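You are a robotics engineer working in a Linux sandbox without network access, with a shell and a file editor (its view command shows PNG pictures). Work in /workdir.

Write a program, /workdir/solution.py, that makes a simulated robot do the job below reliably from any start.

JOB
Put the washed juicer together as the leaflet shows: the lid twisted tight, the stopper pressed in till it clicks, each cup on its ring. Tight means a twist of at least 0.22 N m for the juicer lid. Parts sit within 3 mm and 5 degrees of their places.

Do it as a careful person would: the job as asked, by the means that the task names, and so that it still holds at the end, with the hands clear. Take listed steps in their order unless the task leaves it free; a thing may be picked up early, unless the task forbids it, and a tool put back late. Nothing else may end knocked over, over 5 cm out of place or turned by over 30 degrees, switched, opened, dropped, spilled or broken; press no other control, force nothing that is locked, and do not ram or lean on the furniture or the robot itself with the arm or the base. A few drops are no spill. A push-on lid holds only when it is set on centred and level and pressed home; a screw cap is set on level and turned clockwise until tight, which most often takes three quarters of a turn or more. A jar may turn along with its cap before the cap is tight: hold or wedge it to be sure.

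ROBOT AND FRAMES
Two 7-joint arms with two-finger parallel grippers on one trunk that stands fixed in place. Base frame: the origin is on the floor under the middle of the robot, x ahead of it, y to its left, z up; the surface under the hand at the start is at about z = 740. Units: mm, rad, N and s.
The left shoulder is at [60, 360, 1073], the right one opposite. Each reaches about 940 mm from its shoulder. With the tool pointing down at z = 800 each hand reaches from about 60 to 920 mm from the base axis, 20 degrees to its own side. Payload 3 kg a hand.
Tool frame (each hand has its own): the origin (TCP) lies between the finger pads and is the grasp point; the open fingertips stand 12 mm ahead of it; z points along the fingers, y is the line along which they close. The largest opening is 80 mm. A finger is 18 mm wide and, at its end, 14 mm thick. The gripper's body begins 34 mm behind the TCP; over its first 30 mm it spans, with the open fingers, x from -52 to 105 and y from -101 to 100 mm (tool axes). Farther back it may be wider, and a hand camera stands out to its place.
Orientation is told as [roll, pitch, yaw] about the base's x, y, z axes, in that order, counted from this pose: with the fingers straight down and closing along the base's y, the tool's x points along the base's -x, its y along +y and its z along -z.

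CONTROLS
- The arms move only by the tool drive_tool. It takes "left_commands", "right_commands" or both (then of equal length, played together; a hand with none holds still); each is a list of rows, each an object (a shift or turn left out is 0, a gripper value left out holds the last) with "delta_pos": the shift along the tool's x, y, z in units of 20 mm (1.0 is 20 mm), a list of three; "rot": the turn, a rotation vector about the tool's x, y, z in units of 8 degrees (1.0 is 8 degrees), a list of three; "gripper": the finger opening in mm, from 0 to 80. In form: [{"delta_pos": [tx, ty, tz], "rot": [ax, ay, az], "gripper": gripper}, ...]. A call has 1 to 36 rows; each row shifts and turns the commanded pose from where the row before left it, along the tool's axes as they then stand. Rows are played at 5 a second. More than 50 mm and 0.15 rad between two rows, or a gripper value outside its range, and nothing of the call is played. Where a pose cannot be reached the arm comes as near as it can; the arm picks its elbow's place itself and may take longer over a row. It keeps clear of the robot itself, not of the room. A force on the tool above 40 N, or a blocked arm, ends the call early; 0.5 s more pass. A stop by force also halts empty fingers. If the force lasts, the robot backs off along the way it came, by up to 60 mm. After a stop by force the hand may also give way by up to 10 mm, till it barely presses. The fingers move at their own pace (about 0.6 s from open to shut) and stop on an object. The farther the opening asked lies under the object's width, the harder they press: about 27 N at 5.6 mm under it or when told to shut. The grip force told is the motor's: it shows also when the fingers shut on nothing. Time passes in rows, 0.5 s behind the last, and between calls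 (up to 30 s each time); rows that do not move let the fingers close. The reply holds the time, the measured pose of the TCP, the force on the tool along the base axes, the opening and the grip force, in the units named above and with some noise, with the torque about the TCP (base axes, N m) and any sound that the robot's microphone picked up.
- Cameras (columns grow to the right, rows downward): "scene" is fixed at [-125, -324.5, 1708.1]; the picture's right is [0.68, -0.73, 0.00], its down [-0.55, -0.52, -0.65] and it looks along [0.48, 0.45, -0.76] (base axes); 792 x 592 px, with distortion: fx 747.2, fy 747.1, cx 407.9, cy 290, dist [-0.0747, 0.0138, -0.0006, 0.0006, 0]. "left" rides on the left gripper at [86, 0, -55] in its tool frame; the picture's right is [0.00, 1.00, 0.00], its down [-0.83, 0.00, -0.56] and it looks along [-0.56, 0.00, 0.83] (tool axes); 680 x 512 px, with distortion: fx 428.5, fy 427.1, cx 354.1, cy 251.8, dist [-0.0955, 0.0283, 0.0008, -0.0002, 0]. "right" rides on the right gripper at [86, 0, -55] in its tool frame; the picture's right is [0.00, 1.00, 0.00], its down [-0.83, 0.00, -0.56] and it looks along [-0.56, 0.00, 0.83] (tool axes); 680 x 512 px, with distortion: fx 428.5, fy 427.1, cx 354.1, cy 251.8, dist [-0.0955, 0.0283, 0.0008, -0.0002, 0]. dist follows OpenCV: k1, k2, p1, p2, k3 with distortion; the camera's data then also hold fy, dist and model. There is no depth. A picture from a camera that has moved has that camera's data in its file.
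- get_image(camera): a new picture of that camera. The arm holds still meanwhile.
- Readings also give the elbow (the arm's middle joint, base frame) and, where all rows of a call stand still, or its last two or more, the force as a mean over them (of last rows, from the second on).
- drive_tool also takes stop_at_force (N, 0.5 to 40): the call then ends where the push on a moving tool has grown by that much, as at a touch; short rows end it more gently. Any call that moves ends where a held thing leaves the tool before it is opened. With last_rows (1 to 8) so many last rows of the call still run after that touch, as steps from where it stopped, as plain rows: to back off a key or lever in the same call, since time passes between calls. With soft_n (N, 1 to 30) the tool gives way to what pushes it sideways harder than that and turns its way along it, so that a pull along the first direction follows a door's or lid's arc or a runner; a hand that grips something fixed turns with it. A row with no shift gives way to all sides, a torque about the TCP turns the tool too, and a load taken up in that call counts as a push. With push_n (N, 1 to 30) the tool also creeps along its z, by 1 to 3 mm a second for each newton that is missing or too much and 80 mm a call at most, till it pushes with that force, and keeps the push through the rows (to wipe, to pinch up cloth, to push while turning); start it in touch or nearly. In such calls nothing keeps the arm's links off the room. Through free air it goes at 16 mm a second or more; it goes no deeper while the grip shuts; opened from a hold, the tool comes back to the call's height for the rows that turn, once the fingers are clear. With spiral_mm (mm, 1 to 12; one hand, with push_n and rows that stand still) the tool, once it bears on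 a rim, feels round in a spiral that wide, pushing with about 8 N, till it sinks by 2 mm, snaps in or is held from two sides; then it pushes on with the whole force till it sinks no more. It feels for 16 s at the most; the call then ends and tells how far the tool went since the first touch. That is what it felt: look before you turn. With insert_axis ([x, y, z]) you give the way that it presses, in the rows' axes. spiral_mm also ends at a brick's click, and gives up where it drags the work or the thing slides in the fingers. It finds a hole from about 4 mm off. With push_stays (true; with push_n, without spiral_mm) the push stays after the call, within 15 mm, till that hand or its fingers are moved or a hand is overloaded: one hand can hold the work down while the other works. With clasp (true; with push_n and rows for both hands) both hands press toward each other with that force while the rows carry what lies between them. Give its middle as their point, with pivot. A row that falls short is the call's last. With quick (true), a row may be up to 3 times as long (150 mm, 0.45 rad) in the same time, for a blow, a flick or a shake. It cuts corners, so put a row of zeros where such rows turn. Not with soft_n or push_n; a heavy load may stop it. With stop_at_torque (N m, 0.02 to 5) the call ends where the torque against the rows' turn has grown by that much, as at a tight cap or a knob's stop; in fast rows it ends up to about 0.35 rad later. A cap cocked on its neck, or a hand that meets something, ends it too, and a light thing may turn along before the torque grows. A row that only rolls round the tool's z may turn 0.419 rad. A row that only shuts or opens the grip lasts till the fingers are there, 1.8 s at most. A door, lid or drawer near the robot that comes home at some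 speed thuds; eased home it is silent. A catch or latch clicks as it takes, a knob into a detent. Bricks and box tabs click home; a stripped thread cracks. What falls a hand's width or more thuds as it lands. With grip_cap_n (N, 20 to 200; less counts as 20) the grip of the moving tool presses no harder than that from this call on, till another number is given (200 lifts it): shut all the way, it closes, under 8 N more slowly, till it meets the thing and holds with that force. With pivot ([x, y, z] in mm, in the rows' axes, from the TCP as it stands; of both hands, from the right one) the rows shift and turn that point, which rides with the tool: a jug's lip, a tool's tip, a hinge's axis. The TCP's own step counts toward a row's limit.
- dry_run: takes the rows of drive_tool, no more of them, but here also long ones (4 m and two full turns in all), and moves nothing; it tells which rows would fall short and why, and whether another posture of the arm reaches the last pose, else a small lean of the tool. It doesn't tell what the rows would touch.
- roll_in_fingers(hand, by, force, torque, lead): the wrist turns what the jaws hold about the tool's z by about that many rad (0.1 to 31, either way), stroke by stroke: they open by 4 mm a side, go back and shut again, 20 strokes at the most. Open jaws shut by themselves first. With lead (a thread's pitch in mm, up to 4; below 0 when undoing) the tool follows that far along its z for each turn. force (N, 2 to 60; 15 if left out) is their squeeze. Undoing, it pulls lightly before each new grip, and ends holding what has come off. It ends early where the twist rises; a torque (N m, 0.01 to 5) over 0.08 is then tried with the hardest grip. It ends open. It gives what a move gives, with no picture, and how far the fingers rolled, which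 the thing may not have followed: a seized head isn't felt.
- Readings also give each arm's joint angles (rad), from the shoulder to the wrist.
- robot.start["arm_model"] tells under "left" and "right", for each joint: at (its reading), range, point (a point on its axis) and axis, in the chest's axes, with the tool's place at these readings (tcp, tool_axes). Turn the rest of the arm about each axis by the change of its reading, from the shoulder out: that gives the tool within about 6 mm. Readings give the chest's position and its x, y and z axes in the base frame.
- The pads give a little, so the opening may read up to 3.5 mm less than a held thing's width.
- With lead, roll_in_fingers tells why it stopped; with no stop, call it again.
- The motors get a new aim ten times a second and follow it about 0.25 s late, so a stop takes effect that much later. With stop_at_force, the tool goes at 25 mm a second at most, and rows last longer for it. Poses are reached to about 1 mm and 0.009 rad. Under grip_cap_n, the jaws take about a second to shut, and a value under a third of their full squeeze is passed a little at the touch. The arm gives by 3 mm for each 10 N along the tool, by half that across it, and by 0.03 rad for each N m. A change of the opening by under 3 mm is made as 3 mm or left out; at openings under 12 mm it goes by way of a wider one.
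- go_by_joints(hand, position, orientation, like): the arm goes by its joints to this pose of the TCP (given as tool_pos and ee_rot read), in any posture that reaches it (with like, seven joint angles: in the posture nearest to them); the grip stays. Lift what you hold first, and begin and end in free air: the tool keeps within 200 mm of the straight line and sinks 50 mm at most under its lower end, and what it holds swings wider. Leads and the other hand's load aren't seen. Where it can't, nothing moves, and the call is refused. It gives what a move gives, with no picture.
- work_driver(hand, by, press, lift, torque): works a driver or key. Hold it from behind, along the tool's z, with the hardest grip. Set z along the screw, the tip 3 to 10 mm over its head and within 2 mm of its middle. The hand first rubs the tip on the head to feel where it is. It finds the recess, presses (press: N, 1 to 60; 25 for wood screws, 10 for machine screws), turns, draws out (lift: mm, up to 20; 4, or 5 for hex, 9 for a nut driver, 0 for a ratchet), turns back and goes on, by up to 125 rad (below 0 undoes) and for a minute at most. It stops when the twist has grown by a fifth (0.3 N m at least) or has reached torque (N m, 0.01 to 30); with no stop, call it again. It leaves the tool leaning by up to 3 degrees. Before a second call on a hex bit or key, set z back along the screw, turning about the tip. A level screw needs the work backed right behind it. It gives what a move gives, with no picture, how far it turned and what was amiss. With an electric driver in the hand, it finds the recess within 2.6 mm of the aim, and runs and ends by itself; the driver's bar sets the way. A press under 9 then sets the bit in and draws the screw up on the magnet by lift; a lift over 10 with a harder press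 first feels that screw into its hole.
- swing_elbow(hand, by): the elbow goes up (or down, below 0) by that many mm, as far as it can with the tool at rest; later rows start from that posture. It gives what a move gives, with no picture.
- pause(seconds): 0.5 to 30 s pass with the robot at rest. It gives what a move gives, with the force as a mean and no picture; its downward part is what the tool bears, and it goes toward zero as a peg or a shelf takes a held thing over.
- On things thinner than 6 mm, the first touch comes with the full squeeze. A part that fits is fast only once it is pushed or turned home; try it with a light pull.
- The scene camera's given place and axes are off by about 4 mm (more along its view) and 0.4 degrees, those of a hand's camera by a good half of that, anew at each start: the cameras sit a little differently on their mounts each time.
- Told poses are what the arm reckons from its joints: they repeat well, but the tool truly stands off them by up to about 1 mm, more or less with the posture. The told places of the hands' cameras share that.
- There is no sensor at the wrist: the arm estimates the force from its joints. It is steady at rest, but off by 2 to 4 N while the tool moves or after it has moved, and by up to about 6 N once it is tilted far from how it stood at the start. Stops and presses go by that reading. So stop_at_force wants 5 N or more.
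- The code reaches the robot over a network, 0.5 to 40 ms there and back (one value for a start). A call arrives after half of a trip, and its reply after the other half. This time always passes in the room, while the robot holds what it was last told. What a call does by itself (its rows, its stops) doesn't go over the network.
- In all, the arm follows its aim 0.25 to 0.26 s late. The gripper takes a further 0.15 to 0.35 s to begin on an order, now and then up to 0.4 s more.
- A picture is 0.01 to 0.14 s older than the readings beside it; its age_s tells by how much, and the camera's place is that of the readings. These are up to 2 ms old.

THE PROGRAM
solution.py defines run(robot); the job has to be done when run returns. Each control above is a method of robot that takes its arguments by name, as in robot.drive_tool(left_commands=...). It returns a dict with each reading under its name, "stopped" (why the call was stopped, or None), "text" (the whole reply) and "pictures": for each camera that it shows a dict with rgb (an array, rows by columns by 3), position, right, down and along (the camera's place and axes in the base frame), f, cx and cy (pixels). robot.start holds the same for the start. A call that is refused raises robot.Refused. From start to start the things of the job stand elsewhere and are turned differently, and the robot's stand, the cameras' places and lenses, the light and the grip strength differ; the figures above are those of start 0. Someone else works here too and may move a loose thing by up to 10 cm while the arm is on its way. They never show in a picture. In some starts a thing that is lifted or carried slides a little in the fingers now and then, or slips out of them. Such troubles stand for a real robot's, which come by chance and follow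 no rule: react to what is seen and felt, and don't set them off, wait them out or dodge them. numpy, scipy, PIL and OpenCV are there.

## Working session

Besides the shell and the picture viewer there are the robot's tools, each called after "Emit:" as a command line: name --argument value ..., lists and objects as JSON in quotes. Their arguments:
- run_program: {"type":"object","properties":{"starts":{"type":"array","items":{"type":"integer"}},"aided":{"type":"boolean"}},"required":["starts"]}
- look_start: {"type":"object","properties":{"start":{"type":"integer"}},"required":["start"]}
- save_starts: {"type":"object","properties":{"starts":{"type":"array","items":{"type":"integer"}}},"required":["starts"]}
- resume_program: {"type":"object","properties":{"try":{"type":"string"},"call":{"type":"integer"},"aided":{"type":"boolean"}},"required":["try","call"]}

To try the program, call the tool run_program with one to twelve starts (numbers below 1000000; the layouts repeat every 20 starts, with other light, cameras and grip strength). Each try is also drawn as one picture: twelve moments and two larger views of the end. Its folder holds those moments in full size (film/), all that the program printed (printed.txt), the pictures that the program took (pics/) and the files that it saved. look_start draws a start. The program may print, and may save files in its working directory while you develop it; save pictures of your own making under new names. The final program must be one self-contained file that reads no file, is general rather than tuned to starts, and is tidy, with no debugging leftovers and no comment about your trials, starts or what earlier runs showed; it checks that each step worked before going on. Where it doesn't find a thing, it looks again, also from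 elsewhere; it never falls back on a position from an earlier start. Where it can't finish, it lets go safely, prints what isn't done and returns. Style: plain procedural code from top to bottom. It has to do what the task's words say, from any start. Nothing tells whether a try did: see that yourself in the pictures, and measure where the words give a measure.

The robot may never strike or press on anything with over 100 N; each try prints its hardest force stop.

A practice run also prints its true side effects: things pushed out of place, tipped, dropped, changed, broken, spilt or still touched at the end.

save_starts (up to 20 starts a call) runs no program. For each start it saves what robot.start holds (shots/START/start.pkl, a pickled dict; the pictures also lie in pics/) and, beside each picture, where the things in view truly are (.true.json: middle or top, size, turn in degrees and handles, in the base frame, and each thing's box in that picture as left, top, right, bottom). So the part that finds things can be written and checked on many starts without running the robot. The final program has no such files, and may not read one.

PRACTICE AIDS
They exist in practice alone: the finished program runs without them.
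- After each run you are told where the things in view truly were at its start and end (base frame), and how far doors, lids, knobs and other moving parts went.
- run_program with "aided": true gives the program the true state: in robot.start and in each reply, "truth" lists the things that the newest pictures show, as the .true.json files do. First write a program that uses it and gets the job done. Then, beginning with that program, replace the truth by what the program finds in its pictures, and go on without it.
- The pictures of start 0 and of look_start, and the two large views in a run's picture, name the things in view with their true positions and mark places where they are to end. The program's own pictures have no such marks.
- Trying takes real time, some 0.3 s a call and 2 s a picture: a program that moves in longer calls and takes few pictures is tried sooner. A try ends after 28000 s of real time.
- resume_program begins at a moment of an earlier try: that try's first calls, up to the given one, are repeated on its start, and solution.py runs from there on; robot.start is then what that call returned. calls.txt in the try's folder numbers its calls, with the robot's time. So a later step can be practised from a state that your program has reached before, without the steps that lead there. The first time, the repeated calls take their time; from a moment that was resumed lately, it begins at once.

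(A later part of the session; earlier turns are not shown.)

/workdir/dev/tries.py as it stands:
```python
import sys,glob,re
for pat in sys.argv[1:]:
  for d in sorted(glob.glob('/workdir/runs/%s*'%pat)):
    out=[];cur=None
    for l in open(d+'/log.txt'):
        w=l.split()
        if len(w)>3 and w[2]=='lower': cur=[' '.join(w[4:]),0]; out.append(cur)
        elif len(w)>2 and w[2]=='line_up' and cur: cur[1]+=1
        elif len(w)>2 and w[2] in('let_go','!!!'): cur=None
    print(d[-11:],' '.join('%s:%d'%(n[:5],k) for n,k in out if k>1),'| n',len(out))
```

Emit:
run_program --starts '[145,147,150,151,162,165]' --aided true

```text
start 145: the program ran to its end; ended at 304 s after 242 calls; force stops 0; side effects: none; picture: runs/036_start145/film.png
truly, at the start (base frame, mm): juicer motor middle [626.0, -21.0, 803.0], turned -90.0 degrees; juicer bowl middle [716.0, 300.0, 765.0], turned -112.0 degrees; shaft seal middle [411.0, 142.0, 746.0], turned 143.0 degrees; sweeper cage middle [558.0, 257.0, 767.0], turned 99.0 degrees; juice strainer middle [500.0, 452.0, 772.0], turned -91.0 degrees; juicer auger middle [406.0, -13.0, 777.0], turned -141.0 degrees; feed hopper middle [618.0, -442.0, 762.0], turned 71.0 degrees; food pusher middle [392.0, -216.0, 784.0], turned -176.0 degrees; pulp gate middle [725.0, -10.0, 756.0], turned 26.0 degrees; juice cup middle [430.0, 265.0, 778.0], turned -53.0 degrees; pulp cup middle [536.0, -318.0, 778.0], turned 12.0 degrees; juicer lid middle [663.0, -265.0, 787.0], turned 80.0 degrees; spout stopper middle [474.0, 134.0, 752.0], turned 65.0 degrees; stopper block middle [485.0, 0.0, 749.0], turned -90.0 degrees; juicer leaflet middle [886.0, -73.0, 873.0], turned -83.0 degrees
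truly, at the end (base frame, mm): juicer motor middle [626.0, -21.0, 803.0], turned -90.0 degrees; juicer bowl middle [622.0, -19.0, 860.0], turned -89.0 degrees; shaft seal middle [626.0, -21.0, 842.0], turned 117.0 degrees; sweeper cage middle [558.0, 257.0, 767.0], turned 99.0 degrees; juice strainer middle [500.0, 452.0, 772.0], turned -91.0 degrees; juicer auger middle [406.0, -13.0, 777.0], turned -141.0 degrees; feed hopper middle [618.0, -442.0, 762.0], turned 71.0 degrees; food pusher middle [392.0, -216.0, 784.0], turned -176.0 degrees; pulp gate middle [432.0, 59.0, 756.0], turned 134.0 degrees; juice cup middle [430.0, 265.0, 778.0], turned -53.0 degrees; juicer lid middle [663.0, -265.0, 787.0], turned 80.0 degrees; spout stopper middle [474.0, 134.0, 752.0], turned 65.0 degrees; stopper block middle [485.0, 0.0, 749.0], turned -90.0 degrees; juicer leaflet middle [886.0, -73.0, 873.0], turned -83.0 degrees
drops ['seal']
Trouble: the seal is not in the right hand
stopped at put_on cage
calls 242 looks 39 cpu 108

start 147: the program ran to its end; ended at 212 s after 165 calls; force stops 0; side effects: none; picture: runs/036_start147/film.png
truly, at the start (base frame, mm): juicer motor middle [512.0, 45.0, 803.0], turned -92.0 degrees; juicer bowl middle [597.0, 325.0, 765.0], turned -112.0 degrees; shaft seal middle [334.0, -54.0, 746.0], turned -166.0 degrees; sweeper cage middle [343.0, 191.0, 767.0], turned -141.0 degrees; juice strainer middle [447.0, 358.0, 772.0], turned 84.0 degrees; juicer auger middle [320.0, -417.0, 777.0], turned 59.0 degrees; feed hopper middle [616.0, -390.0, 762.0], turned 175.0 degrees; food pusher middle [464.0, -340.0, 784.0], turned -124.0 degrees; pulp gate middle [388.0, -14.0, 756.0], turned 179.0 degrees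; juice cup middle [418.0, 493.0, 778.0], turned 52.0 degrees; pulp cup middle [426.0, -224.0, 778.0], turned -53.0 degrees; juicer lid middle [555.0, -222.0, 787.0], turned 88.0 degrees; spout stopper middle [624.0, 18.0, 752.0], turned 166.0 degrees; juicer leaflet middle [768.0, -74.0, 873.0], turned -92.0 degrees
truly, at the end (base frame, mm): juicer motor middle [512.0, 45.0, 803.0], turned -92.0 degrees; juicer bowl middle [509.0, 48.0, 860.0], turned -92.0 degrees; shaft seal middle [512.0, 45.0, 842.0], turned 178.0 degrees; sweeper cage middle [343.0, 191.0, 767.0], turned -141.0 degrees; juice strainer middle [447.0, 358.0, 772.0], turned 84.0 degrees; juicer auger middle [320.0, -417.0, 777.0], turned 59.0 degrees; feed hopper middle [616.0, -390.0, 762.0], turned 175.0 degrees; food pusher middle [464.0, -340.0, 784.0], turned -124.0 degrees; pulp gate middle [388.0, -14.0, 756.0], turned 179.0 degrees; juice cup middle [418.0, 493.0, 778.0], turned 52.0 degrees; pulp cup middle [426.0, -224.0, 778.0], turned -53.0 degrees; juicer lid middle [555.0, -222.0, 787.0], turned 88.0 degrees; spout stopper middle [624.0, 18.0, 752.0], turned 166.0 degrees; stopper block middle [385.0, 50.0, 749.0], turned -90.0 degrees; juicer leaflet middle [768.0, -74.0, 873.0], turned -92.0 degrees
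drops ['seal']
Trouble: the seal is not in the left hand
stopped at put_on cage
calls 165 looks 31 cpu 93

start 150: the program ran to its end; ended at 296 s after 218 calls; force stops 0; side effects: none; picture: runs/036_start150/film.png
truly, at the start (base frame, mm): juicer motor middle [530.0, 7.0, 803.0], turned -89.0 degrees; juicer bowl middle [573.0, 289.0, 765.0], turned -87.0 degrees; shaft seal middle [311.0, 32.0, 746.0], turned 117.0 degrees; sweeper cage middle [337.0, 246.0, 767.0], turned 93.0 degrees; juice strainer middle [342.0, 379.0, 772.0], turned 44.0 degrees; juicer auger middle [348.0, -95.0, 777.0], turned 61.0 degrees; feed hopper middle [369.0, -196.0, 762.0], turned 178.0 degrees; food pusher middle [496.0, -426.0, 784.0], turned 33.0 degrees; pulp gate middle [636.0, 5.0, 756.0], turned -37.0 degrees; juice cup middle [528.0, 468.0, 778.0], turned -78.0 degrees; pulp cup middle [387.0, -447.0, 778.0], turned -82.0 degrees; juicer lid middle [514.0, -278.0, 787.0], turned 153.0 degrees; spout stopper middle [347.0, 85.0, 752.0], turned -12.0 degrees; juicer leaflet middle [767.0, 20.0, 873.0], turned -91.0 degrees
truly, at the end (base frame, mm): juicer motor middle [530.0, 7.0, 803.0], turned -89.0 degrees; juicer bowl middle [525.0, 9.0, 860.0], turned -89.0 degrees; shaft seal middle [529.0, 7.0, 842.0], turned -127.0 degrees; sweeper cage middle [337.0, 246.0, 767.0], turned 93.0 degrees; juicer auger middle [348.0, -95.0, 777.0], turned 61.0 degrees; feed hopper middle [369.0, -196.0, 762.0], turned 178.0 degrees; food pusher middle [496.0, -426.0, 784.0], turned 33.0 degrees; pulp gate middle [452.0, 233.0, 756.0], turned -30.0 degrees; pulp cup middle [387.0, -447.0, 778.0], turned -82.0 degrees; juicer lid middle [514.0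, -278.0, 787.0], turned 153.0 degrees; spout stopper middle [347.0, 85.0, 752.0], turned -12.0 degrees; stopper block middle [385.0, 0.0, 749.0], turned -90.0 degrees; juicer leaflet middle [770.0, 20.0, 873.0], turned -90.0 degrees
drops ['seal']
Trouble: the seal is not in the right hand
stopped at put_on cage
calls 218 looks 37 cpu 98

start 151: the program ran to its end; ended at 263 s after 206 calls; force stops 0; side effects: none; picture: runs/036_start151/film.png
truly, at the start (base frame, mm): juicer motor middle [568.0, 36.0, 803.0], turned -91.0 degrees; juicer bowl middle [581.0, 318.0, 765.0], turned -72.0 degrees; shaft seal middle [372.0, 114.0, 746.0], turned 92.0 degrees; sweeper cage middle [394.0, 245.0, 767.0], turned -93.0 degrees; juicer auger middle [370.0, -207.0, 777.0], turned 86.0 degrees; feed hopper middle [678.0, -345.0, 762.0], turned 167.0 degrees; food pusher middle [466.0, -180.0, 784.0], turned 32.0 degrees; pulp gate middle [665.0, 122.0, 756.0], turned -126.0 degrees; juice cup middle [496.0, 518.0, 778.0], turned 13.0 degrees; pulp cup middle [497.0, -353.0, 778.0], turned 30.0 degrees; juicer lid middle [619.0, -187.0, 787.0], turned -101.0 degrees; spout stopper middle [411.0, -32.0, 752.0], turned -171.0 degrees; stopper block middle [435.0, 50.0, 749.0], turned -90.0 degrees; juicer leaflet middle [813.0, 125.0, 873.0], turned -84.0 degrees
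truly, at the end (base frame, mm): juicer motor middle [568.0, 36.0, 803.0], turned -91.0 degrees; juicer bowl middle [564.0, 38.0, 860.0], turned -90.0 degrees; shaft seal middle [568.0, 36.0, 842.0], turned -103.0 degrees; sweeper cage middle [394.0, 245.0, 767.0], turned -93.0 degrees; juicer auger middle [370.0, -207.0, 777.0], turned 86.0 degrees; feed hopper middle [678.0, -345.0, 762.0], turned 167.0 degrees; food pusher middle [466.0, -180.0, 784.0], turned 32.0 degrees; pulp gate middle [665.0, 122.0, 756.0], turned -126.0 degrees; juice cup middle [496.0, 518.0, 778.0], turned 13.0 degrees; pulp cup middle [497.0, -353.0, 778.0], turned 30.0 degrees; juicer lid middle [619.0, -187.0, 787.0], turned -101.0 degrees; spout stopper middle [411.0, -32.0, 752.0], turned -171.0 degrees; stopper block middle [435.0, 50.0, 749.0], turned -90.0 degrees; juicer leaflet middle [816.0, 126.0, 873.0], turned -84.0 degrees
drops ['seal']
Trouble: the seal is not in the right hand
stopped at put_on cage
calls 206 looks 35 cpu 94

start 162: the program ran to its end; ended at 308 s after 224 calls; force stops 0; side effects: none; picture: runs/036_start162/film.png
truly, at the start (base frame, mm): juicer motor middle [661.0, 61.0, 803.0], turned -88.0 degrees; juicer bowl middle [713.0, 341.0, 765.0], turned -68.0 degrees; shaft seal middle [776.0, 51.0, 746.0], turned 7.0 degrees; sweeper cage middle [507.0, 174.0, 767.0], turned -168.0 degrees; juice strainer middle [529.0, 413.0, 772.0], turned 52.0 degrees; juicer auger middle [491.0, -35.0, 777.0], turned -101.0 degrees; feed hopper middle [749.0, -386.0, 762.0], turned 112.0 degrees; food pusher middle [521.0, -369.0, 784.0], turned 93.0 degrees; pulp gate middle [561.0, -33.0, 756.0], turned 149.0 degrees; juice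 cup middle [716.0, 512.0, 778.0], turned 43.0 degrees; pulp cup middle [598.0, -304.0, 778.0], turned 178.0 degrees; juicer lid middle [661.0, -165.0, 787.0], turned -105.0 degrees; spout stopper middle [529.0, -175.0, 752.0], turned -39.0 degrees; stopper block middle [535.0, 50.0, 749.0], turned -90.0 degrees
truly, at the end (base frame, mm): juicer motor middle [661.0, 61.0, 803.0], turned -88.0 degrees; juicer bowl middle [657.0, 64.0, 860.0], turned -88.0 degrees; shaft seal middle [661.0, 62.0, 842.0], turned -143.0 degrees; juice strainer middle [529.0, 413.0, 772.0], turned 52.0 degrees; juicer auger middle [491.0, -35.0, 777.0], turned -101.0 degrees; feed hopper middle [749.0, -386.0, 762.0], turned 112.0 degrees; food pusher middle [521.0, -369.0, 784.0], turned 93.0 degrees; pulp gate middle [561.0, -33.0, 756.0], turned 149.0 degrees; juice cup middle [716.0, 512.0, 778.0], turned 43.0 degrees; pulp cup middle [598.0, -304.0, 778.0], turned 178.0 degrees; juicer lid middle [661.0, -165.0, 787.0], turned -105.0 degrees; spout stopper middle [529.0, -175.0, 752.0], turned -39.0 degrees; stopper block middle [535.0, 50.0, 749.0], turned -90.0 degrees; juicer leaflet middle [939.0, 87.0, 873.0], turned -85.0 degrees
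drops ['seal']
Trouble: the seal is not in the left hand
Trouble: the seal is not in the left hand
Trouble: the seal is not in the left hand
stopped at put_on cage
calls 224 looks 41 cpu 112

start 165: the program ran to its end; ended at 336 s after 251 calls; force stops 0; side effects: none; picture: runs/036_start165/film.png
truly, at the start (base frame, mm): juicer motor middle [626.0, -21.0, 803.0], turned -90.0 degrees; juicer bowl middle [716.0, 300.0, 765.0], turned -112.0 degrees; shaft seal middle [411.0, 142.0, 746.0], turned 143.0 degrees; sweeper cage middle [558.0, 257.0, 767.0], turned 99.0 degrees; juice strainer middle [500.0, 452.0, 772.0], turned -91.0 degrees; juicer auger middle [406.0, -13.0, 777.0], turned -141.0 degrees; feed hopper middle [618.0, -442.0, 762.0], turned 71.0 degrees; food pusher middle [392.0, -216.0, 784.0], turned -176.0 degrees; pulp gate middle [725.0, -10.0, 756.0], turned 26.0 degrees; juice cup middle [430.0, 265.0, 778.0], turned -53.0 degrees; pulp cup middle [536.0, -318.0, 778.0], turned 12.0 degrees; juicer lid middle [663.0, -265.0, 787.0], turned 80.0 degrees; spout stopper middle [474.0, 134.0, 752.0], turned 65.0 degrees; juicer leaflet middle [886.0, -73.0, 873.0], turned -83.0 degrees; stopper block middle [485.0, 0.0, 749.0], turned -90.0 degrees
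truly, at the end (base frame, mm): juicer motor middle [626.0, -21.0, 803.0], turned -90.0 degrees; juicer bowl middle [622.0, -19.0, 860.0], turned -90.0 degrees; shaft seal middle [626.0, -23.0, 842.0], turned 48.0 degrees; sweeper cage middle [558.0, 257.0, 767.0], turned 99.0 degrees; juice strainer middle [500.0, 452.0, 772.0], turned -91.0 degrees; juicer auger middle [406.0, -13.0, 777.0], turned -141.0 degrees; feed hopper middle [618.0, -442.0, 762.0], turned 71.0 degrees; food pusher middle [392.0, -216.0, 784.0], turned -176.0 degrees; pulp gate middle [451.0, 77.0, 756.0], turned -74.0 degrees; juice cup middle [430.0, 265.0, 778.0], turned -53.0 degrees; pulp cup middle [536.0, -318.0, 778.0], turned 12.0 degrees; juicer lid middle [663.0, -265.0, 787.0], turned 80.0 degrees; spout stopper middle [474.0, 134.0, 752.0], turned 65.0 degrees; stopper block middle [485.0, 0.0, 749.0], turned -90.0 degrees; juicer leaflet middle [887.0, -73.0, 873.0], turned -83.0 degrees
drops ['seal']
Trouble: the seal is not in the right hand
stopped at put_on cage
calls 251 looks 42 cpu 111
```

```bash
cd /workdir; for r in runs/036_start*; do echo "== $r"; grep -E '!!!|leant|take |shove|move_on|set_aside|search seal|fallen seal' $r/log.txt | sed -n '/DROPPED/,$p' | cut -c1-150; done; grep -h -A22 'DROPPED' runs/036_start150/log.txt | head -3 | cut -c1-150
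```

```text
== runs/036_start145
== runs/036_start147
 105  137.7 !!! DROPPED seal
 126  164.4    search seal q 0.77 [624.3, -64.6] ERR [0.3, 0.4, 1.0] yaw 0.0 truetilt 0 age 0
 126  164.4    fallen seal q 0.54 tilt 179 ERR [0.3, 0.4, 3.8] yaw 0.0 truetilt 0 age 0 spots [[625.0, -67.0], [619.0, -73.0], [627.0, -61.0], [611.0,
 126  164.4 take seal ('right', (8, 33.5, 10, 0), 0, 0, 0, 0)
== runs/036_start150
 154  210.8 !!! DROPPED seal
 175  236.2    search seal q 0.71 [620.1, 86.0] ERR [1.1, -0.0, 0.7] yaw 0.0 truetilt 0 age 0
 175  236.2    fallen seal q 0.47 tilt 179 ERR [1.0, 0.0, 3.7] yaw 0.0 truetilt 0 age 0 spots [[614.0, 86.0], [484.0, 116.0], [492.0, -84.0], [620.0, 
 175  236.2 take seal ('left', (8, 33.5, 10, 0), 0, 0, 0, 0)
== runs/036_start151
 118  153.7 !!! DROPPED seal
 140  182.2    search seal q 0.64 [681.9, 86.8] ERR [-0.1, -0.2, 1.1] yaw 0.0 truetilt 0 age 0
 140  182.2    fallen seal q 0.41 tilt 179 ERR [-0.2, -0.2, 3.9] yaw 0.0 truetilt 0 age 0 spots [[682.0, 87.0], [512.0, -59.0], [524.0, -51.0], [520.0
 140  182.2 move_on_table seal
 140  182.2 take seal ('left', (8, 33.5, 10, 0), 10, 0, -6, 0)
 153  202.1 set_aside left
 166  218.2 take seal ('left', (8, 33.5, 10, 0), 0, 0, 0, 0)
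== runs/036_start162
 142  196.5 !!! DROPPED seal
 156  212.2    search seal q 0.72 [765.7, 3.2] ERR [-0.3, -1.8, -0.2] yaw 0.0 truetilt 0 age 0
 156  212.2    fallen seal q 0.46 tilt 179 ERR [-0.3, -4.6, -0.2] yaw 0.0 truetilt 0 age 0 spots [[765.0, 4.0], [751.0, 98.0], [767.0, 66.0], [775.0, 
 156  212.2 take seal ('left', (8, 33.5, 10, 0), 0, 0, 0, 0)
 171  239.5 !!! take the seal is not in the left hand
 184  253.7    search seal q 0.71 [765.5, 2.8] ERR [0.5, -1.2, -0.3] yaw 0.0 truetilt 0 age 0
 184  253.7    fallen seal q 0.47 tilt 179 ERR [0.6, -3.8, -0.1] yaw 0.0 truetilt 0 age 0 spots [[765.0, 4.0], [755.0, 82.0], [763.0, 70.0], [775.0, 6
 184  253.7 take seal ('left', (8, 33.5, 10, 0), 0, 0, 0, 0)
== runs/036_start165
 163  221.5 !!! DROPPED seal
 187  252.8    search seal q 0.61 [726.2, 28.4] ERR [0.2, -0.6, 0.4] yaw 0.0 truetilt 0 age 0
 187  252.8    fallen seal q 0.41 tilt 179 ERR [0.1, -0.5, 3.2] yaw 0.0 truetilt 0 age 0 spots [[730.0, 30.0], [580.0, -120.0], [580.0, -136.0], [580.
 187  252.8 move_on_table seal
 187  252.8 take seal ('left', (8, 33.5, 10, 0), 0, 0, 6, 0)
 199  276.6 set_aside left
 212  293.7 take seal ('left', (8, 33.5, 10, 0), 0, 0, 0, 0)
 154  210.8 !!! DROPPED seal
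 155  212.8 recover
 156  215.7      . r 5 [620.1, 86.3, 861.1] [0.1, 20.1, 0.1] F [-1.0, 0.8, -0.7] Tz -0.13 w 58.8 0.2 el 35 ey -209 q13 [0.42, 0.34]  
```

```bash
cd /workdir && python dev/build.py final && wc -l solution.py && ls runs | tail -5 && cat dev/rep.sh && cat dev/build.py
```

```text
1827 lines
1826 solution.py
036_start147
036_start150
036_start151
036_start162
036_start165
#!/bin/bash
cd /workdir; date
for r in runs/$1_start*; do echo "== $r ey $(grep -E '\. l ' $r/log.txt | grep -oE ' ey -?[0-9]+' | awk '{print $2}' | sort -n | tail -1)"; grep -E '!!!|leant' $r/log.txt | cut -c1-170 | head -12; echo "dry refusals $(grep -c 'dry run' $r/log.txt)"; done; cd dev; python tries.py $1
"""build.py [final] | [stop=TAG] [resume=RUN:TAG]"""
import sys,glob,pickle
src=''.join(open(f).read() for f in sorted(glob.glob('/workdir/src/[a-z]_*.py')))
o=dict(a.split('=',1) for a in sys.argv[1:] if '=' in a)
if 'final' not in sys.argv:
    src+="\n_TRACE=[f for f in 'take set_aside move_on_table line_up lower turn_in_auger twist reach_for let_go press_seal check_seated touch_top recover find travel shove put_down'.split() if f in globals()]\n_STOP=%r\n"%o.get('stop')
    if 'resume' in o:
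        run,tag=o['resume'].split(':'); d=glob.glob('/workdir/runs/%s*'%run)[0]; s=pickle.load(open(d+'/dbg.pkl','rb'))['snaps'][tag]
        src+='import pickle\n_RESUME=%r\n_RESUME_STATE=pickle.loads(%r)\n'%(tag,pickle.dumps(s)); print('resume',d,'call',s['n'])
    else: src+='_RESUME=None\n'
    src+=open('/workdir/dev/wrap.py').read()
    if 'drill' in o: src+='_DRILL=%r\n_SEED=%d\n_COUNT=%d\n'%(o['drill'].split(','),int(o.get('seed',0)),int(o.get('count',1)))+open('/workdir/dev/drill.py').read()
open('/workdir/solution.py','w').write(src.rstrip()+'\n'); compile(src,'s','exec'); print(len(src.split('\n')),'lines')
```

```bash
cd /workdir && cat src/a_*.py src/b_*.py
```

```text
"""Puts the slow juicer together in the order of its leaflet.

Lengths are in mm and angles in rad. The place of a thing is a 4 x 4 matrix with its origin in the
middle of the thing's foot. The pose of a hand is [x, y, z, roll, pitch, yaw], as the robot reads it.
"""
from itertools import product

import cv2
import numpy as np
from scipy.ndimage import map_coordinates
from scipy.spatial.transform import Rotation

TABLE = 740.0
HANDS = ('left', 'right')
UP = np.array([0.0, 0.0, 1.0])
DEG = np.pi / 180
FALLEN = 30 * DEG
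TOOL_DOWN = np.diag([-1.0, 1.0, -1.0])

where = {}      # name: place in the base frame, for each thing that is not in a hand
held = {}       # hand: (name, place in the tool frame)
mount = {}      # camera: correction of its place
state = {}      # the robot, its last readings, the work area and the parts on the motor so far
rng = np.random.default_rng(0)


class Trouble(Exception):
    """A step did not work out."""


# ---------------------------------------------------------------- geometry

def unit(v):
    return v / np.maximum(np.linalg.norm(v, axis=-1, keepdims=True), 1e-9)


def heading(angle):
    return np.array([np.cos(angle), np.sin(angle), 0.0])


def wrap(angle, period=2 * np.pi):
    return (angle + period / 2) % period - period / 2


def frame(position, rotation=np.eye(3)):
    place = np.eye(4)
    place[:3, :3], place[:3, 3] = rotation, position
    return place


def upright(position, yaw=0.0):
    return frame(position, Rotation.from_rotvec(yaw * UP).as_matrix())


def yaw_of(place):
    return np.arctan2(place[1, 0], place[0, 0])


def tilt_of(place):
    return np.arccos(np.clip(place[2, 2], -1, 1))


def carry(place, points):
    return points @ place[:3, :3].T + place[:3, 3]


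def local(place, points):
    return (points - place[:3, 3]) @ place[:3, :3]


def shifted(twist, pivot):
    """The motion that turns by twist[3:] about the pivot and shifts by twist[:3]."""
    turn = Rotation.from_rotvec(twist[3:]).as_matrix()
    return frame(pivot - turn @ pivot + twist[:3], turn)


def tool_axes(poses):
    return Rotation.from_euler('xyz', np.asarray(poses)[..., 3:]).as_matrix() @ TOOL_DOWN


def tool_frame(pose):
    return frame(pose[:3], tool_axes(pose))


# ---------------------------------------------------------------- shapes of the things

def tube(z0, z1, r0, r1=None, wall=99.0, x=0.0, clear=False):
    """An upright round solid with the radius r0 at the height z0 and r1 at z1."""
    return dict(z=(z0, z1), low=(r0,), high=(r1 or r0,), wall=wall, x=x, clear=clear)


def block(z0, z1, low, high=None):
    """A solid between two rectangles, each given as (x0, x1, y0, y1)."""
    return dict(z=(z0, z1), low=low, high=high or low, clear=False)


def ring(r, z, x=0.0, y=0.0, arc=(0, 360)):
    """Points along a level circle, each with its tangent."""
    count = int(max(r, 12) * (arc[1] - arc[0]) * DEG / 3)
    a = (arc[0] + (np.arange(count) + 0.5) * (arc[1] - arc[0]) / count) * DEG
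    return np.stack([x + r * np.cos(a), y + r * np.sin(a), z + 0 * a, -np.sin(a), np.cos(a), 0 * a], 1)


def line(a, b, step=2.5):
    """Points along a straight edge, each with its tangent."""
    a, b = np.array(a, float), np.array(b, float)
    length = np.linalg.norm(b - a)
    along = np.linspace(1.5, length - 1.5, max(3, int(length / step)))[:, None]
    return np.hstack([a + along * unit(b - a), 0 * along + unit(b - a)])


def outline(z, x0, x1, y0, y1, step=2.5):
    corners = [(x0, y0, z), (x1, y0, z), (x1, y1, z), (x0, y1, z)]
    return np.vstack([line(corners[i - 1], corners[i], step) for i in range(4)])


def posts(z0, z1, x0, x1, y0, y1):
    return np.vstack([line((x, y, z0), (x, y, z1)) for x in (x0, x1) for y in (y0, y1)])


def shape(solids, marks, paint, edges=(), flanks=(), period=None, rests=()):
    """Marks are the level edges that show from above. Flanks are cones, (r0, z0, r1, z1, x), whose
    outline depends on the viewpoint. The period is the turn after which the thing looks the same.
    Rests are its tilts, in degrees about its x and y, when it has fallen over."""
    skin = []
    for solid in solids:
        z0, z1 = solid['z']
        for t in np.linspace(0, 1, int((z1 - z0) / 9) + 2):
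            size = (1 - t) * np.array(solid['low']) + t * np.array(solid['high'])
            z = z0 + t * (z1 - z0)
            skin.append(ring(size[0], z, solid['x'])[::2] if len(size) == 1 else outline(z, *size, step=7))
    skin = np.vstack(skin)[:, :3]
    middle = (skin.min(0) + skin.max(0)) / 2
    return dict(solids=solids, marks=np.vstack(marks), edges=np.vstack([*marks, *edges]), flanks=flanks, rests=rests,
                paint=[(colour, np.vstack(points)[:, :3]) for colour, *points in paint], period=period,
                skin=skin, middle=middle, reach=np.linalg.norm(skin - middle, axis=1).max(),
                radius=np.hypot(skin[:, 0], skin[:, 1]).max(), height=skin[:, 2].max())


def cup(clear, paint, edges):
    return shape([tube(0, 76, 26.8, 29.7, 2.5, clear=clear), tube(0, 4, 26.8, clear=clear)],
                 [ring(30, 75.6), ring(27.15, 75.7)], paint, [ring(27.1, 0.4), *edges], [(27.1, 0, 29.9, 76, 0)],
                 rests=[(0, 88), (0, 180)])


SHAPES = {
    'motor': shape(
        [block(0, 6, (-140, 140, -65, 65)), tube(6, 95, 60, 57), tube(95, 102, 55.8, wall=4.3), tube(95, 126, 7, 5)],
        [ring(r, 6, x) for r in (31.3, 33.6) for x in (-100, 100)]
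        + [ring(r, 102, arc=(-70, 250)) for r in (51.6, 55.8)],
        [('red', ring(25, 95), ring(40, 95)),
         ('light', *[line((x - 18, y, 6), (x + 18, y, 6)) for x in (-100, 100) for y in (-45, -41)])],
        [line((-105, y, 6), (105, y, 6), 6) for y in (-65, 65)] + [line((x, -30, 6), (x, 30, 6)) for x in (-140, 140)],
        period=2 * np.pi),
    'leaflet': shape(
        [block(0, 265, (-210, 210, -96, 96), (-210, 210, 52, 56))],
        [line((-210, -96, 1), (210, -96, 1), 5)],
        [('red', [(x, -80.6, 28) for x in (-162, -42, 106, 136)], [(x, -37.6, 105) for x in (-162, -82, 0, 162)]),
         ('dark', [(x, -80.6, 28) for x in (56, 66, 86, 156)]),
         ('light', [(x, -80.6, 28) for x in (-110, -95, 10, 30)])],
        [line((x, -96, 1), (x, 52, 265), 5) for x in (-210, 210)], period=2 * np.pi),
    'block': shape(
        [block(0, 18, (-20, 20, -20, 20))], [outline(18, -20, 20, -20, 20), ring(6.5, 18)],
        [('tan', ring(14, 18))], [outline(0, -20, 20, -20, 20), posts(0, 18, -20, 20, -20, 20)], period=np.pi / 2),
    'hopper': shape(
        [tube(0, 16, 28.7, wall=3), tube(16, 36.5, 28.7, 44.5, 5), tube(36.5, 45, 44.5, wall=3.3)],
        [ring(44.8, 45.2), ring(41.1, 45.1)], [('red', ring(43, 45), ring(33, 29))],
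        [ring(44.8, 36.4), ring(41.1, 36.5), ring(20.9, 15.7), ring(29, 1)],
        [(29, 0, 29, 16, 0), (44.7, 36.5, 44.7, 45, 0)], rests=[(0, 67), (0, 180)]),
    'bowl': shape(
        [tube(0, 50, 49.5, wall=2.5, clear=True), tube(0, 4, 49.5, wall=37), tube(0, 29.7, 11.5, x=-88.5),
         block(10, 24, (-82, -49, -8, 8)), block(0, 16, (-11, 11, -56, -49)), block(8, 12, (49, 92, -16, 16)),
         block(12, 30, (48, 93, -16.5, -14.5)), block(12, 30, (48, 93, 14.5, 16.5))],
        [ring(49.5, 50), ring(47, 50), ring(49.5, 4), ring(12.8, 4), ring(11.4, 29.7, -88.5), ring(6.1, 29.7, -88.5),
         outline(16, -11, 11, -56, -49), *[line((50, y, 30), (93, y, 30)) for y in (-16.8, 16.8)]],
        [('orange', outline(16, -9, 9, -55, -51)), ('dark', ring(30, 4), ring(8, 29.7, -88.5))],
        [line((-79, y, 24), (-52, y, 24)) for y in (-8, 8)] + [line((50, y, 30), (93, y, 30)) for y in (-14.4, 14.4)]
        + [line((93, y, 10), (93, y, 30)) for y in (-16.7, 16.7)] + [line((93, -16, 9.7), (93, 16, 9.7), 1)],
        [(10.8, 0, 11.5, 29.7, -88.5), (49.5, 0, 49.5, 50, 0)], period=2 * np.pi, rests=[(-90, 0), (0, 180)]),
    'seal': shape(
        [tube(0, 4, 12, wall=3.5), tube(4, 12, 17.7, wall=9.2)],
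        [ring(18.1, 11.3), ring(8.5, 11.8)], [('white', ring(13, 12))],
        [ring(18.1, 3.6), ring(9, 0)], [(18.1, 4, 18.1, 12, 0)], rests=[(0, 90), (0, 180)]),
    'gate': shape(
        [block(0, 2.2, (-3.5, 3.5, -13.3, 13.3), (-5, 5, -13.3, 13.3)), block(2.2, 32, (-5, 5, -13.3, 13.3))],
        [outline(31.9, -4.95, 4.95, -12.8, 12.8, 1.5)], [('yellow', outline(32, -2, 2, -10.5, 10.5))],
        [outline(0.3, -3.55, 3.55, -12.8, 12.8, 1.5), posts(2, 31, -4.95, 4.95, -12.8, 12.8),
         *[line((x, -12.8, 2), (x, 12.8, 2), 1.5) for x in (-4.95, 4.95)]],
        period=np.pi, rests=[(0, 90), (90, 0)]),
    'stopper': shape(
        [tube(0, 11.5, 5.8), tube(11.5, 21.5, 11), tube(21.5, 24, 11, 9)],
        [ring(11.1, 21.6)], [('orange', ring(7, 24))],
        [ring(9.4, 23.4), ring(11, 11.5), ring(5.7, 0)], [(11, 11.5, 11, 21.5, 0), (5.9, 0, 5.9, 11.5, 0)],
        rests=[(0, 66), (0, 90), (0, 180)]),
    'auger': shape(
        [tube(0, 30, 19.5, 27), tube(30, 48, 28), tube(48, 58, 27, 20), tube(58, 72, 11), tube(72, 74, 10, 8)],
        [ring(10.7, 72.9)], [('brown', ring(6, 74), ring(17, 58))],
        [ring(11, 57.5), ring(20, -0.5)], [(11, 58, 11, 72, 0)], rests=[(0, 80), (0, 120)]),
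    'cage': shape(
        [tube(0, 6, 45.5, wall=4.3), tube(6, 44, 45.5, wall=4.3, clear=True), tube(44, 55, 45.5, wall=4.3)],
        [ring(r, z) for r in (45.5, 41.2) for z in (55, 6)], [('light', ring(43.5, 55))],
        [ring(45.5, 44), ring(41.2, 44), ring(45.5, 0.5)], rests=[(0, 90), (0, 180)]),
    'strainer': shape(
        [tube(0, 8, 24.5, wall=6.2), tube(8, 51.5, 24.5, 37.5, 2), tube(51.5, 63.5, 39.5, wall=3.3)],
        [ring(39.5, 63.5), ring(36.2, 63.5)], [('dark', ring(37.8, 63.5))],
        [ring(39.5, 51.5), ring(36, 52.3), ring(18.4, 7), ring(25, 1.5)],
        [(24.5, 8, 37.5, 51, 0), (39.5, 51.5, 39.5, 63.5, 0)], rests=[(0, 74), (0, 180)]),
    'lid': shape(
        [tube(0, 14, 53.7, wall=3.3), tube(14, 36, 49.7, wall=2.5, clear=True),
         tube(36, 50, 49.7, 24.6, 5, clear=True), tube(50, 95, 24.6, wall=4, clear=True)],
        [ring(24.6, 95), ring(20.8, 95), ring(53.7, 14), ring(49.7, 36.3), ring(20.8, 50)], [('plain', ring(35, 44))],
        [ring(53.7, 0), ring(47.2, 14), ring(24.7, 50.8)], [(24.6, 50, 24.6, 95, 0)], rests=[(0, 113)]),
    'pulp cup': cup(False, [('dark', ring(28, 76), ring(10, 60))], []),
    'pusher': shape(
        [tube(0, 43, 19), tube(43, 50, 19, 25), tube(50, 53, 25), tube(53, 86, 14), tube(86, 88, 14, 11)],
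        [ring(13.9, 85), ring(25, 52.5)], [('dark', ring(7, 88), ring(20, 53))],
        [ring(19, -1), ring(13.9, 52.8)], [(13.9, 53, 13.9, 85, 0), (19.4, 0, 19.4, 43, 0)],
        rests=[(0, 84), (0, 108)]),
    'juice cup': cup(True, [('plain', ring(28, 76))], [ring(24.1, 3.8)]),
    'finger': shape(
        [block(-12, 12, (-9, 9, 0, 16), (-9, 9, 0, 14)), block(-36, -12, (-11, 11, 2, 30), (-10, 10, 0, 18))],
        [outline(12, -9, 9, 0, 14)], []),
    'pads': shape(
        [block(-5.9, 9.2, (-9, 9, 40, 49)), block(-5.9, 9.2, (-9, 9, -49, -40))],
        [line((x0, side * y0, z0), (x1, side * y1, z1), 0.5) for side in (1, -1) for x0, y0, z0, x1, y1, z1 in (
            (9, 49, -6, 9, 49, 9), (9, 39, 9.2, 9, 50, 9.2),
            (9, 48.7, -5.9, -9, 48.7, -5.9), (-9, 40, -5.6, -9, 49, -5.6))],
        [('dark', *[line((9, y, -5), (9, y, 8)) for y in (-45, 45)])], period=np.pi),
}


def laid_down(name, rotation):
    """The place of a thing that is turned so, with its middle over the origin and its lowest point on it."""
    model = SHAPES[name]
    return frame(-np.append((rotation @ model['middle'])[:2], (model['skin'] @ rotation[2]).min()), rotation)


def gap(name, points, opaque=False):
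    """Signed distance from points, given in the thing's own frame, to its solids."""
    x, y, z = points[..., 0], points[..., 1], points[..., 2]
    nearest = np.full(x.shape, np.inf)
    for solid in SHAPES[name]['solids']:
        if opaque and solid['clear']:
            continue
        z0, z1 = solid['z']
        t = np.clip((z - z0) / (z1 - z0), 0, 1)
        size = [a + t * (b - a) for a, b in zip(solid['low'], solid['high'])]
        if len(size) == 1:
            beyond = np.hypot(x - solid['x'], y) - size[0]
            apart = [np.maximum(beyond, -beyond - solid['wall'])]
        else:
            apart = [np.maximum(size[0] - x, x - size[1]), np.maximum(size[2] - y, y - size[3])]
        apart.append(np.maximum(z0 - z, z - z1))
        outside = np.sqrt(sum(np.maximum(d, 0) ** 2 for d in apart))
        nearest = np.minimum(nearest, outside + np.minimum(np.maximum.reduce(apart), 0))
    return nearest
```

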